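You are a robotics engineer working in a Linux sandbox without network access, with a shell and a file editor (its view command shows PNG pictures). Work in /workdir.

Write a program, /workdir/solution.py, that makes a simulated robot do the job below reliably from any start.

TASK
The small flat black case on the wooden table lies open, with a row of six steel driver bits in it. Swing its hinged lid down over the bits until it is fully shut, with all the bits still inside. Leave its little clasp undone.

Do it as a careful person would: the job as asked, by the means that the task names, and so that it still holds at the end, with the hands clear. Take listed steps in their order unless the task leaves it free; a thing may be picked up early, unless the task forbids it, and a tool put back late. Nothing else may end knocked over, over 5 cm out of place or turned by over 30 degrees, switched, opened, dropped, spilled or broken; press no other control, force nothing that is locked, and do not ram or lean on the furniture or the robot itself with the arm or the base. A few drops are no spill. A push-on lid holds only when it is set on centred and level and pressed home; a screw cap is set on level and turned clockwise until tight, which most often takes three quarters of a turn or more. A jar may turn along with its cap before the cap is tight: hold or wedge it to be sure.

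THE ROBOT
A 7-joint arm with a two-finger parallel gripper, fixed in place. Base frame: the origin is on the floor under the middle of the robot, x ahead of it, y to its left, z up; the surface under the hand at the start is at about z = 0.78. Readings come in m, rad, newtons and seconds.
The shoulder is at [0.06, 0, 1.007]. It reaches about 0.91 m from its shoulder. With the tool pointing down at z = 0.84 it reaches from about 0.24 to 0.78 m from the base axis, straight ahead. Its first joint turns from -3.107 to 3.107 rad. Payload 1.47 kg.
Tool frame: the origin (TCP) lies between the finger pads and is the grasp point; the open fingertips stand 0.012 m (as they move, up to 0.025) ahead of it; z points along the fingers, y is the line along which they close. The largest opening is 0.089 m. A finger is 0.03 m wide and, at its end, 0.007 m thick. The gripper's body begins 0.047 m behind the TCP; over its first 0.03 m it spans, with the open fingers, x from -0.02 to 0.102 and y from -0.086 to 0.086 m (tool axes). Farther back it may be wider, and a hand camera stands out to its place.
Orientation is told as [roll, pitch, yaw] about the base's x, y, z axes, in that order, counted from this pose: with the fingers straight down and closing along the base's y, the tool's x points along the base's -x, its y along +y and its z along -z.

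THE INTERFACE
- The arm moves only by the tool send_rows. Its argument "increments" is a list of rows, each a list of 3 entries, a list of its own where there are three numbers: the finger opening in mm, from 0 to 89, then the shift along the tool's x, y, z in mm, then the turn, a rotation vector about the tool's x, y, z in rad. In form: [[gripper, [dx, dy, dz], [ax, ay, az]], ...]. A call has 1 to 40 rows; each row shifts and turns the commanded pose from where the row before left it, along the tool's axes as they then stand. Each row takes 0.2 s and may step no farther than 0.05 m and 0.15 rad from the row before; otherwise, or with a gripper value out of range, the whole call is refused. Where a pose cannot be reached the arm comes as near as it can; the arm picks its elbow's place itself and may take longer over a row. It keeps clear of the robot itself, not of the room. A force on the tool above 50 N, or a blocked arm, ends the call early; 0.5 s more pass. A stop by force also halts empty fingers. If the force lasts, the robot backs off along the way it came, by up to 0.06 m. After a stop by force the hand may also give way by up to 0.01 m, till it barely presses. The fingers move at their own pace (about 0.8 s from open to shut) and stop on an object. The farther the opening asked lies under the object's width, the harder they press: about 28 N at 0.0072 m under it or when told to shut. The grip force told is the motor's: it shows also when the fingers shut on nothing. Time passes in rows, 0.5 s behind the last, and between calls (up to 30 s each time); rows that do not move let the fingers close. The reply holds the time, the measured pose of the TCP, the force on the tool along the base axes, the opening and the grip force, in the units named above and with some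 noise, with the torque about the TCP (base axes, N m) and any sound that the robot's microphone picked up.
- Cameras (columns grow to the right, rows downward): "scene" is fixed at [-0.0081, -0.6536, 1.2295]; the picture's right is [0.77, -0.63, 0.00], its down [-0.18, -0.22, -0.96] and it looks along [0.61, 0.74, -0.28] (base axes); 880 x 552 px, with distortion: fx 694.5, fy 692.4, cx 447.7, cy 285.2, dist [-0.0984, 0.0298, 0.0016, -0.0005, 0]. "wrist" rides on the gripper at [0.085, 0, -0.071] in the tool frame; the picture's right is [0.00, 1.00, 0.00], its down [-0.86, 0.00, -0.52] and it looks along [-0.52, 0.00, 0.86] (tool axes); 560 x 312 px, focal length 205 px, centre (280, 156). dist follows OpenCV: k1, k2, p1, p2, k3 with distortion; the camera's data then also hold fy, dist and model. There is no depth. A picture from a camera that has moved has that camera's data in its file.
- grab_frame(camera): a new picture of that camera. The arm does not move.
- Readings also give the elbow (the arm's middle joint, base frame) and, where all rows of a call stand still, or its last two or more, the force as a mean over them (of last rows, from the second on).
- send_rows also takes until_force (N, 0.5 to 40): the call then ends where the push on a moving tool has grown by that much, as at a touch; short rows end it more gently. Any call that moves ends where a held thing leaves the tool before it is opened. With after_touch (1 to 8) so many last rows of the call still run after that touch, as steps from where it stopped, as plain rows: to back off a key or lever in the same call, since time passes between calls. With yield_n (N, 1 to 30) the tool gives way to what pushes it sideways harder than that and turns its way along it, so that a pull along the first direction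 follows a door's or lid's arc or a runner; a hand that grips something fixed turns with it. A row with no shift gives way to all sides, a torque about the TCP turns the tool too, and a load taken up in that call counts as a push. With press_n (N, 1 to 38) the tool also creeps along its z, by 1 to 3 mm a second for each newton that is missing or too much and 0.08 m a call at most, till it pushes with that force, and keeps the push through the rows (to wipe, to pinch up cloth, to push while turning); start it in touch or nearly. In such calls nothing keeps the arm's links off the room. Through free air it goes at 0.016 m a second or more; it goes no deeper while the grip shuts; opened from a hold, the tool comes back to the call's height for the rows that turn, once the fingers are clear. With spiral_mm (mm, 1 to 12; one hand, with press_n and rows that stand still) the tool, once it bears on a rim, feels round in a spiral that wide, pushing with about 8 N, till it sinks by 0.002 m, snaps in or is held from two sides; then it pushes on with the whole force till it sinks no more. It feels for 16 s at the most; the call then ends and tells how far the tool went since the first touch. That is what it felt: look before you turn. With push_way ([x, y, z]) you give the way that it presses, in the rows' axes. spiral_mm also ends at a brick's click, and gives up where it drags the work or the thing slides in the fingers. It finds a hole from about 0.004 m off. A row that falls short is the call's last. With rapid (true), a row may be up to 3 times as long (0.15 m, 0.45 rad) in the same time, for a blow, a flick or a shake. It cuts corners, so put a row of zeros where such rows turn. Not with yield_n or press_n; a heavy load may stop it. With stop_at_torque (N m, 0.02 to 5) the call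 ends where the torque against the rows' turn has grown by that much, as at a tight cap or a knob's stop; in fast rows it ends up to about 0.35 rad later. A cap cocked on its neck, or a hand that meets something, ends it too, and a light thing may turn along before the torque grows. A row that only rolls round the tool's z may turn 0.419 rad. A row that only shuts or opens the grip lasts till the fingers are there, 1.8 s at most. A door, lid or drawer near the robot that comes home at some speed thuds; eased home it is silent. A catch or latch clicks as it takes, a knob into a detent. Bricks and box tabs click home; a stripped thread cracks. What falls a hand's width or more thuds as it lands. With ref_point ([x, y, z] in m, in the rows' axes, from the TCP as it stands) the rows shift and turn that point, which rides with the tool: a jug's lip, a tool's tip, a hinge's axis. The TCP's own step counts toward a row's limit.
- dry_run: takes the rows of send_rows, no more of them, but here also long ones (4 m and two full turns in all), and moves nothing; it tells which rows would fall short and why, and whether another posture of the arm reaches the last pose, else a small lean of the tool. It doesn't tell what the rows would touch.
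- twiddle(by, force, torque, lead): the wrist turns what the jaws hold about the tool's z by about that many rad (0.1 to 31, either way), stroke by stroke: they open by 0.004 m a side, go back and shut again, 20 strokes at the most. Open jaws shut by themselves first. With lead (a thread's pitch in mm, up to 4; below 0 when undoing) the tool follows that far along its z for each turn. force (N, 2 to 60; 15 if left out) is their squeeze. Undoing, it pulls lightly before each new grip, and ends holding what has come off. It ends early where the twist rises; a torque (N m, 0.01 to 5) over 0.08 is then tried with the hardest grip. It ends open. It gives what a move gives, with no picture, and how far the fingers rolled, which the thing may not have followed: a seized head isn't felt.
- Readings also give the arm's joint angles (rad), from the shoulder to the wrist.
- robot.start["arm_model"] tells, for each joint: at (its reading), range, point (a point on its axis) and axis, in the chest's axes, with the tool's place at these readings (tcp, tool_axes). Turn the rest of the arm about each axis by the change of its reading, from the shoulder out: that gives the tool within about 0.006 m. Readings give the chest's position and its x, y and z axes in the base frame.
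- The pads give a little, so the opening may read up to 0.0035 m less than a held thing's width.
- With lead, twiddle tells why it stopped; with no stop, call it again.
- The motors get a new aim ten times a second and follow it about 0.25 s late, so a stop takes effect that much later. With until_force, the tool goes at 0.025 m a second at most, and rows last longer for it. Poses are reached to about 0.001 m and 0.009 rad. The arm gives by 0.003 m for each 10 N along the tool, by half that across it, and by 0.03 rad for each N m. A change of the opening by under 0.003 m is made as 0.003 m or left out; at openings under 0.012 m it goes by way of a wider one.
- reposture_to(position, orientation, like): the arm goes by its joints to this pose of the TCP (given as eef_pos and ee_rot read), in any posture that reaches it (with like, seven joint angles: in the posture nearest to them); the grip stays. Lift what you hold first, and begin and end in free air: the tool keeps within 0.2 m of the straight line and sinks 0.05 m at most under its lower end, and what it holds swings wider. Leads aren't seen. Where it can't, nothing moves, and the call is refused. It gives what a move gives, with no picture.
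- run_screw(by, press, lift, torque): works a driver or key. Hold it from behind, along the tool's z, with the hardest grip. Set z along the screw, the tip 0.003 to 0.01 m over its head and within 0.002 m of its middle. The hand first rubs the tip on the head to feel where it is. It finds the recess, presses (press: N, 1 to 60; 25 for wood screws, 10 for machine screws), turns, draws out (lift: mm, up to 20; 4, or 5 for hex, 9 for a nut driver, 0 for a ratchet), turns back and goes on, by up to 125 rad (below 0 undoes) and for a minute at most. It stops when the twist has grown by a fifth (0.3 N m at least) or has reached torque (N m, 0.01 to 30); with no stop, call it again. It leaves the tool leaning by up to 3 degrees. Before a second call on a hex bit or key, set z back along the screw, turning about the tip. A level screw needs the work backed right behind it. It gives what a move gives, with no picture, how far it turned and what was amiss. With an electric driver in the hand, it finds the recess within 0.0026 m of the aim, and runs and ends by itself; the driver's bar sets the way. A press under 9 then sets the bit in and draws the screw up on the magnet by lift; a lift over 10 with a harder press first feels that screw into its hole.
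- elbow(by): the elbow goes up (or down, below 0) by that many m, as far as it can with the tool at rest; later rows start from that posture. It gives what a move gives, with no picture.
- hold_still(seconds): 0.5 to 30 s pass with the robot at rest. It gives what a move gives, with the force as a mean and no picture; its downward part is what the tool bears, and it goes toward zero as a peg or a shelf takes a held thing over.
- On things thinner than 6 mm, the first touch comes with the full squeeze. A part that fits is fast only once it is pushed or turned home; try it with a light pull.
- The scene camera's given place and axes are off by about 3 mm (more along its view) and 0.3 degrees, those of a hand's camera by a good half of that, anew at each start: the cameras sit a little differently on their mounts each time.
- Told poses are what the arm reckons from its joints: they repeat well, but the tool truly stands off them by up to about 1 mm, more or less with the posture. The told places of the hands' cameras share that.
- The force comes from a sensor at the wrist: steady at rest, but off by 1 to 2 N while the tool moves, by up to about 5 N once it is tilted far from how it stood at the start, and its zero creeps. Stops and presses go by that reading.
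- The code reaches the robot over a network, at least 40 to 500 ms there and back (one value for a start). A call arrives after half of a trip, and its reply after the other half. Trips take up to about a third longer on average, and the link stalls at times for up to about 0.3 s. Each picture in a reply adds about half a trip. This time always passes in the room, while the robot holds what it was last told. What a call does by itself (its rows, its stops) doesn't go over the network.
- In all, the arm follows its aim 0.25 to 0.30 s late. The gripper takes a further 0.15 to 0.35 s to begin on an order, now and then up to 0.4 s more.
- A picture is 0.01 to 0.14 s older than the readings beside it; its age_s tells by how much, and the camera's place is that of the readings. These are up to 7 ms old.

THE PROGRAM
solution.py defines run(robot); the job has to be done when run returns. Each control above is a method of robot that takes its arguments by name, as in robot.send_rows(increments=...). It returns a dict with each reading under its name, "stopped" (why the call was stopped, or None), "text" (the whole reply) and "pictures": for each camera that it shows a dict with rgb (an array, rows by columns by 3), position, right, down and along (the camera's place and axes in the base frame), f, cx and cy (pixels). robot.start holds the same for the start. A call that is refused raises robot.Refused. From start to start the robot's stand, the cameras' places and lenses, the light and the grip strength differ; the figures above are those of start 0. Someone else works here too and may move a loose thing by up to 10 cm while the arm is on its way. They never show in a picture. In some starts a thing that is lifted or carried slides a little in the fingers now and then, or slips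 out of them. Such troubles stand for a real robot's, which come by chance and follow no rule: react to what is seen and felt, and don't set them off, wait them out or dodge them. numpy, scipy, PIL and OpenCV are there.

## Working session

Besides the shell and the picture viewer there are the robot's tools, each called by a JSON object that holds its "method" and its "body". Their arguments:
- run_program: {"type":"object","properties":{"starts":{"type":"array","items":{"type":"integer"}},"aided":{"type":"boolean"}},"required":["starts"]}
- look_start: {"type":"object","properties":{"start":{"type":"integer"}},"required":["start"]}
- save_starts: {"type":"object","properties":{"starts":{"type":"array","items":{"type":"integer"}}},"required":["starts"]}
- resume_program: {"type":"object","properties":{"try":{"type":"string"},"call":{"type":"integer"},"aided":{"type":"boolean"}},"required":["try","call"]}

Start 0 reads:
clock: 0.0
eef_pos: [0.3925, -0.3625, 1.0511]
ee_rot: [0.0, 0.0, 0.001]
contact_force: [0.0, 0.0, 0.0]
torque: [0.0, 0.0, 0.0]
grip_width: 0.089
gripper_force: 0.2
joint angles: [-1.297, 0.047, 0.48, 1.751, -0.023, 1.349, 2.328]
elbow: [0.1, -0.051, 1.297]
chest position: [-0.0001, -0.0001, 1.007]
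chest axes: [[1.0, 0.0004, 0.0], [-0.0004, 1.0, 0.0], [0.0, 0.0, 1.0]]
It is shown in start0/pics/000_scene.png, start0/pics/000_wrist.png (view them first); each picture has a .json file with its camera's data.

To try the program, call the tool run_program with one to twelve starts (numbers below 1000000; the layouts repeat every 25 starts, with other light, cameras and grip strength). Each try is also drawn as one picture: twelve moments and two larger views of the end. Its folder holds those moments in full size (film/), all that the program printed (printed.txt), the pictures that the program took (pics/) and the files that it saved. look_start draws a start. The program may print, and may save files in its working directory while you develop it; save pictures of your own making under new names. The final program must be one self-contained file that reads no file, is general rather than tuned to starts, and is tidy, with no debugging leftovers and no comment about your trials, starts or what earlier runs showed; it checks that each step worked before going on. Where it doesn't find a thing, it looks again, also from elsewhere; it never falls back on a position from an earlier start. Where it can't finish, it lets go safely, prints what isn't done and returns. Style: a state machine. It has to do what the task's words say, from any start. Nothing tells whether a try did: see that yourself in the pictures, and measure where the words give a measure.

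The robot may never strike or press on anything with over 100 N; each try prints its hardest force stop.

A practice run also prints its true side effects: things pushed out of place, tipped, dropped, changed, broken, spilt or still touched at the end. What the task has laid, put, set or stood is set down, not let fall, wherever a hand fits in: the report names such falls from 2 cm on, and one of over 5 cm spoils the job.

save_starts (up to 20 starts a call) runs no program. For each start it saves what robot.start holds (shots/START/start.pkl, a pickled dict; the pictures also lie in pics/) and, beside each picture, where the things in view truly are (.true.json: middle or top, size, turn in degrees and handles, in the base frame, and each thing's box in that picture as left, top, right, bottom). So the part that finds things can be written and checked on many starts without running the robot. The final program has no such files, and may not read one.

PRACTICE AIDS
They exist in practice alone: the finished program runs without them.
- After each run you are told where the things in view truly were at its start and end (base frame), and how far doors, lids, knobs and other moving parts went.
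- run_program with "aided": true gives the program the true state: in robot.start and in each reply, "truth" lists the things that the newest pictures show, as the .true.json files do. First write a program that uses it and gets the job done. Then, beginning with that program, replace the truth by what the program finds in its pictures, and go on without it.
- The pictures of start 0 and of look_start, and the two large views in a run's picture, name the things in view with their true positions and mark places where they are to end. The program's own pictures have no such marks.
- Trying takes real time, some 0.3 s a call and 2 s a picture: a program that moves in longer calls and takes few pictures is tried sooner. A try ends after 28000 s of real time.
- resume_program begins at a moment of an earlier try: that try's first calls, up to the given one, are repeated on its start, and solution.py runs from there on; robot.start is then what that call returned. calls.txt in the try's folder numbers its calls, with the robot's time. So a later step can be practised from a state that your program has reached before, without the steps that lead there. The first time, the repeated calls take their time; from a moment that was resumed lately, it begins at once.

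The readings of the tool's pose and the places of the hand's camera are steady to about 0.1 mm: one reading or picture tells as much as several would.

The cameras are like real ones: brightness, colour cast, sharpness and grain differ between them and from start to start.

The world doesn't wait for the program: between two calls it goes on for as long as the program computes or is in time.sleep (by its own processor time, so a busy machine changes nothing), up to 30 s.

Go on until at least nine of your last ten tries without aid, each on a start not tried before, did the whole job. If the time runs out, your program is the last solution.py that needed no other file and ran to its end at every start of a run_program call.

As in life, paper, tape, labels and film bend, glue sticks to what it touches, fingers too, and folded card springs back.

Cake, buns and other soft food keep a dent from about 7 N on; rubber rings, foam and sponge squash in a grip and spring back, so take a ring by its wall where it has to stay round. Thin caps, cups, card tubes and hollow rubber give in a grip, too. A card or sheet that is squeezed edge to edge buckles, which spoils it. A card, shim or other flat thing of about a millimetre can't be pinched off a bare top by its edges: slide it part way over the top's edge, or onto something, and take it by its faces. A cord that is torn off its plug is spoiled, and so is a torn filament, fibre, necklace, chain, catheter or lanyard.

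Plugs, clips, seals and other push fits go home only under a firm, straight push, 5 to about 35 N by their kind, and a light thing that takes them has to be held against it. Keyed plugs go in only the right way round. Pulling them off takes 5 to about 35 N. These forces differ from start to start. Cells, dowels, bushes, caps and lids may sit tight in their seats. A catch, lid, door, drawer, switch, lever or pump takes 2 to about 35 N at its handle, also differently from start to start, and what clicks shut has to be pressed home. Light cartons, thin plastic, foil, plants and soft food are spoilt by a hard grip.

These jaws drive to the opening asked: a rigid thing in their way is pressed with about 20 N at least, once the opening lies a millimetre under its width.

```bash
cd /workdir; ls -laR . | head -50; cat start0/pics/*.json
```

```text
.:
total 16
drwxr-xr-x  4 agent agent 4096 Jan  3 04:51 .
drwxr-xr-x 22 root  root  4096 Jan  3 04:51 ..
drwxr-xr-x  2 agent agent 4096 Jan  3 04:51 pics
drwxr-xr-x  3 agent agent 4096 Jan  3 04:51 start0

./pics:
total 8
drwxr-xr-x 2 agent agent 4096 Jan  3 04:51 .
drwxr-xr-x 4 agent agent 4096 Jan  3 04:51 ..

./start0:
total 12
drwxr-xr-x 3 agent agent 4096 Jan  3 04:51 .
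drwxr-xr-x 4 agent agent 4096 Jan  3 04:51 ..
drwxr-xr-x 2 agent agent 4096 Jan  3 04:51 pics

./start0/pics:
total 860
drwxr-xr-x 2 agent agent   4096 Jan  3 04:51 .
drwxr-xr-x 3 agent agent   4096 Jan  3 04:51 ..
-rw-r--r-- 1 agent agent    279 Jan  1  1970 000_scene.json
-rw-r--r-- 1 agent agent 699282 Jan  1  1970 000_scene.png
-rw-r--r-- 1 agent agent    196 Jan  1  1970 000_wrist.json
-rw-r--r-- 1 agent agent 162580 Jan  1  1970 000_wrist.png
{"position": [-0.0081, -0.6536, 1.2295], "right": [0.7739, -0.6334, 0.0], "down": [-0.1765, -0.2156, -0.9604], "along": [0.6083, 0.7432, -0.2787], "f": 694.5, "cx": 447.7, "cy": 285.2, "fy": 692.4, "dist": [-0.0984, 0.0298, 0.0016, -0.0005, 0], "model": "radial", "age_s": 0.062}{"position": [0.3079, -0.3631, 1.1215], "right": [-0.0021, 1.0, -0.0003], "down": [0.8559, 0.002, 0.5171], "along": [0.5171, 0.0008, -0.8559], "f": 205.3, "cx": 280.0, "cy": 156.0, "age_s": 0.018}
```

View /workdir/start0/pics/000_scene.png

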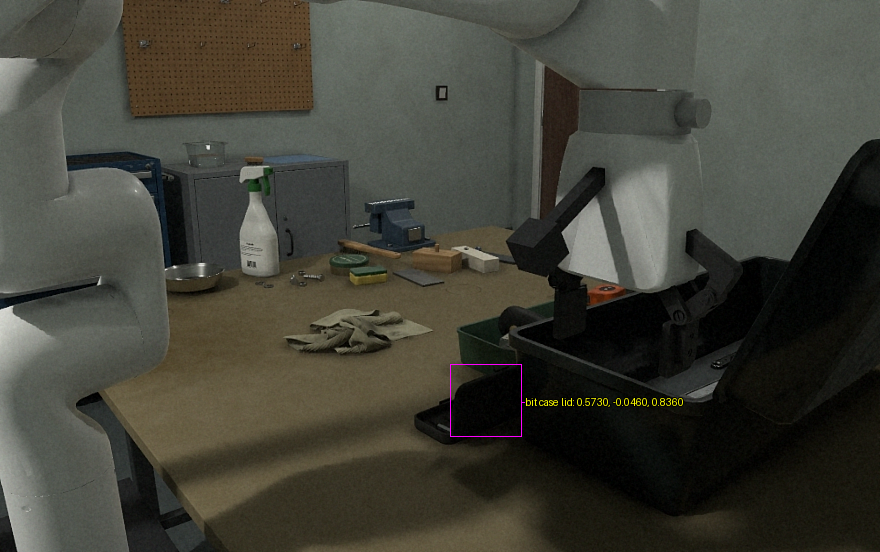

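View /workdir/start0/pics/000_wrist.png

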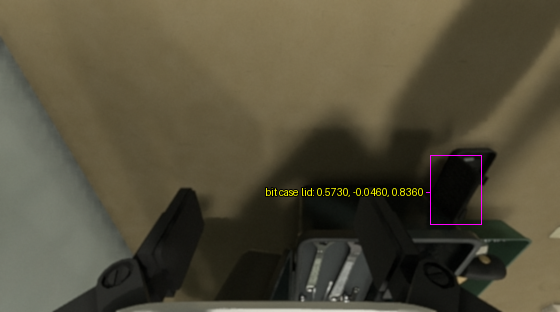

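{"method": "save_starts", "body": {"starts": [0,1,2,3,4,5,6,7,8,9,10,11]}}

```text
shots/0: start.pkl, pics/000_scene.true.json, pics/000_wrist.true.json
shots/1: start.pkl, pics/000_scene.true.json, pics/000_wrist.true.json
shots/2: start.pkl, pics/000_scene.true.json, pics/000_wrist.true.json
shots/3: start.pkl, pics/000_scene.true.json, pics/000_wrist.true.json
shots/4: start.pkl, pics/000_scene.true.json, pics/000_wrist.true.json
shots/5: start.pkl, pics/000_scene.true.json, pics/000_wrist.true.json
shots/6: start.pkl, pics/000_scene.true.json, pics/000_wrist.true.json
shots/7: start.pkl, pics/000_scene.true.json, pics/000_wrist.true.json
shots/8: start.pkl, pics/000_scene.true.json, pics/000_wrist.true.json
shots/9: start.pkl, pics/000_scene.true.json, pics/000_wrist.true.json
shots/10: start.pkl, pics/000_scene.true.json, pics/000_wrist.true.json
shots/11: start.pkl, pics/000_scene.true.json, pics/000_wrist.true.json
```

{"method": "look_start", "body": {"start": 1}}

```text
clock: 0.0
eef_pos: [0.3629, 0.1846, 1.0913]
ee_rot: [0.0, 0.0, 0.0]
contact_force: [0.0, 0.0, 0.0]
torque: [0.0, 0.0, 0.0]
grip_width: 0.0887
gripper_force: 0.1
joint angles: [1.07, -0.459, -0.4, 2.084, -0.175, 1.485, -2.419]
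elbow: [0.036, -0.0859, 1.2911]
chest position: [0.0001, -0.0, 1.007]
chest axes: [[1.0, 0.0004, 0.0], [-0.0004, 1.0, 0.0], [0.0, 0.0, 1.0]]
pictures: runs/002_start1/pics/000_scene.png, runs/002_start1/pics/000_wrist.png
```

{"method": "save_starts", "body": {"starts": [12,13,14,15,16,17,18,19,20,21,22,23,24]}}

```text
shots/12: start.pkl, pics/000_scene.true.json, pics/000_wrist.true.json
shots/13: start.pkl, pics/000_scene.true.json, pics/000_wrist.true.json
shots/14: start.pkl, pics/000_scene.true.json, pics/000_wrist.true.json
shots/15: start.pkl, pics/000_scene.true.json, pics/000_wrist.true.json
shots/16: start.pkl, pics/000_scene.true.json, pics/000_wrist.true.json
shots/17: start.pkl, pics/000_scene.true.json, pics/000_wrist.true.json
shots/18: start.pkl, pics/000_scene.true.json, pics/000_wrist.true.json
shots/19: start.pkl, pics/000_scene.true.json, pics/000_wrist.true.json
shots/20: start.pkl, pics/000_scene.true.json, pics/000_wrist.true.json
shots/21: start.pkl, pics/000_scene.true.json, pics/000_wrist.true.json
shots/22: start.pkl, pics/000_scene.true.json, pics/000_wrist.true.json
shots/23: start.pkl, pics/000_scene.true.json, pics/000_wrist.true.json
shots/24: start.pkl, pics/000_scene.true.json, pics/000_wrist.true.json
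```

```bash
cd /workdir; ls shots/0 shots/0/pics; cat shots/0/pics/*.true.json; python3 -c "
import pickle
d=pickle.load(open('shots/0/start.pkl','rb'))
for k,v in d.items():
    if k=='pictures':
        for c,p in v.items(): print(c,{a:(b if a!='rgb' else b.shape) for a,b in p.items()})
    else: print(k,v)
"; nproc; free -g; python3 -c "import cv2,scipy,numpy;print(cv2.__version__,scipy.__version__,numpy.__version__)"; pip list 2>/dev/null
```

```text
shots/0:
pics
start.pkl

shots/0/pics:
000_scene.json
000_scene.png
000_scene.true.json
000_wrist.json
000_wrist.png
000_wrist.true.json
{"time_s": 0.0, "things": [{"name": "bit case lid", "centre": [0.573, -0.046, 0.836], "handles": [[0.573, -0.051, 0.875]], "moves": "turns", "axis": [1.0, 0.03, 0.0], "pivot": [0.573, -0.034, 0.798], "now": 100.0, "shut_open": [0.0, 100.0], "box": [450, 364, 521, 436]}]}{"time_s": 0.0, "things": [{"name": "bit case lid", "centre": [0.573, -0.046, 0.836], "handles": [[0.573, -0.051, 0.875]], "moves": "turns", "axis": [1.0, 0.03, 0.0], "pivot": [0.573, -0.034, 0.798], "now": 100.0, "shut_open": [0.0, 100.0], "box": [430, 155, 481, 224]}]}stopped None
text clock: 0.0
eef_pos: [0.3925, -0.3625, 1.0511]
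ee_rot: [0.0, 0.0, 0.001]
contact_force: [0.0, 0.0, 0.0]
torque: [0.0, 0.0, 0.0]
grip_width: 0.089
gripper_force: 0.2
joint angles: [-1.297, 0.047, 0.48, 1.751, -0.023, 1.349, 2.328]
elbow: [0.1, -0.051, 1.297]
chest position: [-0.0001, -0.0001, 1.007]
chest axes: [[1.0, 0.0004, 0.0], [-0.0004, 1.0, 0.0], [0.0, 0.0, 1.0]]
clock 0.0
eef_pos [0.3925, -0.3625, 1.0511]
ee_rot [0.0, 0.0, 0.001]
contact_force [0.0, 0.0, 0.0]
torque [0.0, 0.0, 0.0]
grip_width 0.089
gripper_force 0.2
joint angles [-1.297, 0.047, 0.48, 1.751, -0.023, 1.349, 2.328]
elbow [0.1, -0.051, 1.297]
chest position [-0.0001, -0.0001, 1.007]
chest axes [[1.0, 0.0004, 0.0], [-0.0004, 1.0, 0.0], [0.0, 0.0, 1.0]]
scene {'position': array([-0.0081, -0.6536,  1.2295]), 'right': array([ 0.7739, -0.6334,  0.    ]), 'down': array([-0.1765, -0.2156, -0.9604]), 'along': array([ 0.6083,  0.7432, -0.2787]), 'f': 694.5, 'cx': 447.7, 'cy': 285.2, 'fy': 692.4, 'dist': array([-0.0984,  0.0298,  0.0016, -0.0005,  0.    ]), 'model': 'radial', 'age_s': 0.062, 'rgb': (552, 880, 3)}
wrist {'position': array([ 0.3079, -0.3631,  1.1215]), 'right': array([-2.1e-03,  1.0e+00, -3.0e-04]), 'down': array([0.8559, 0.002 , 0.5171]), 'along': array([ 5.171e-01,  8.000e-04, -8.559e-01]), 'f': 205.3, 'cx': 280.0, 'cy': 156.0, 'age_s': 0.018, 'rgb': (312, 560, 3)}
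arm_model {'at': [-1.29713, 0.04712, 0.48014, 1.75022, -0.02251, 1.34966, 2.32792], 'range': [[-3.05433, 3.05433], [-2.02458, 2.05949], [-3.05433, 3.05433], [-0.05236, 3.15905], [-3.05433, 3.05433], [-1.65806, 3.10669], [-3.05433, 3.05433]], 'point': [[0.06, 0.0, 0.0], [0.06, 0.0, 0.0], [0.0637, -0.0133, 0.2927], [0.0997, -0.0515, 0.2905], [0.3399, -0.3077, 0.2909], [0.3399, -0.3077, 0.2909], [0.3921, -0.3629, 0.1939]], 'axis': [[0.0, 0.0, 1.0], [0.9628, 0.2703, 0.0], [0.0128, -0.0454, 0.9989], [0.7292, 0.6839, 0.0218], [0.6709, -0.7083, -0.2194], [0.726, 0.6877, -0.0002], [-0.0001, -0.0001, -1.0]], 'slides': [False, False, False, False, False, False, False], 'tcp': [0.3921, -0.3629, 0.0441], 'tool_axes': [[-1.0, -0.0013, 0.0001], [-0.0013, 1.0, -0.0001], [-0.0001, -0.0001, -1.0]]}
2
               total        used        free      shared  buff/cache   available
Mem:               3           0           3           0           0           3
Swap:              0           0           0
4.12.0 1.16.1 2.3.5
```

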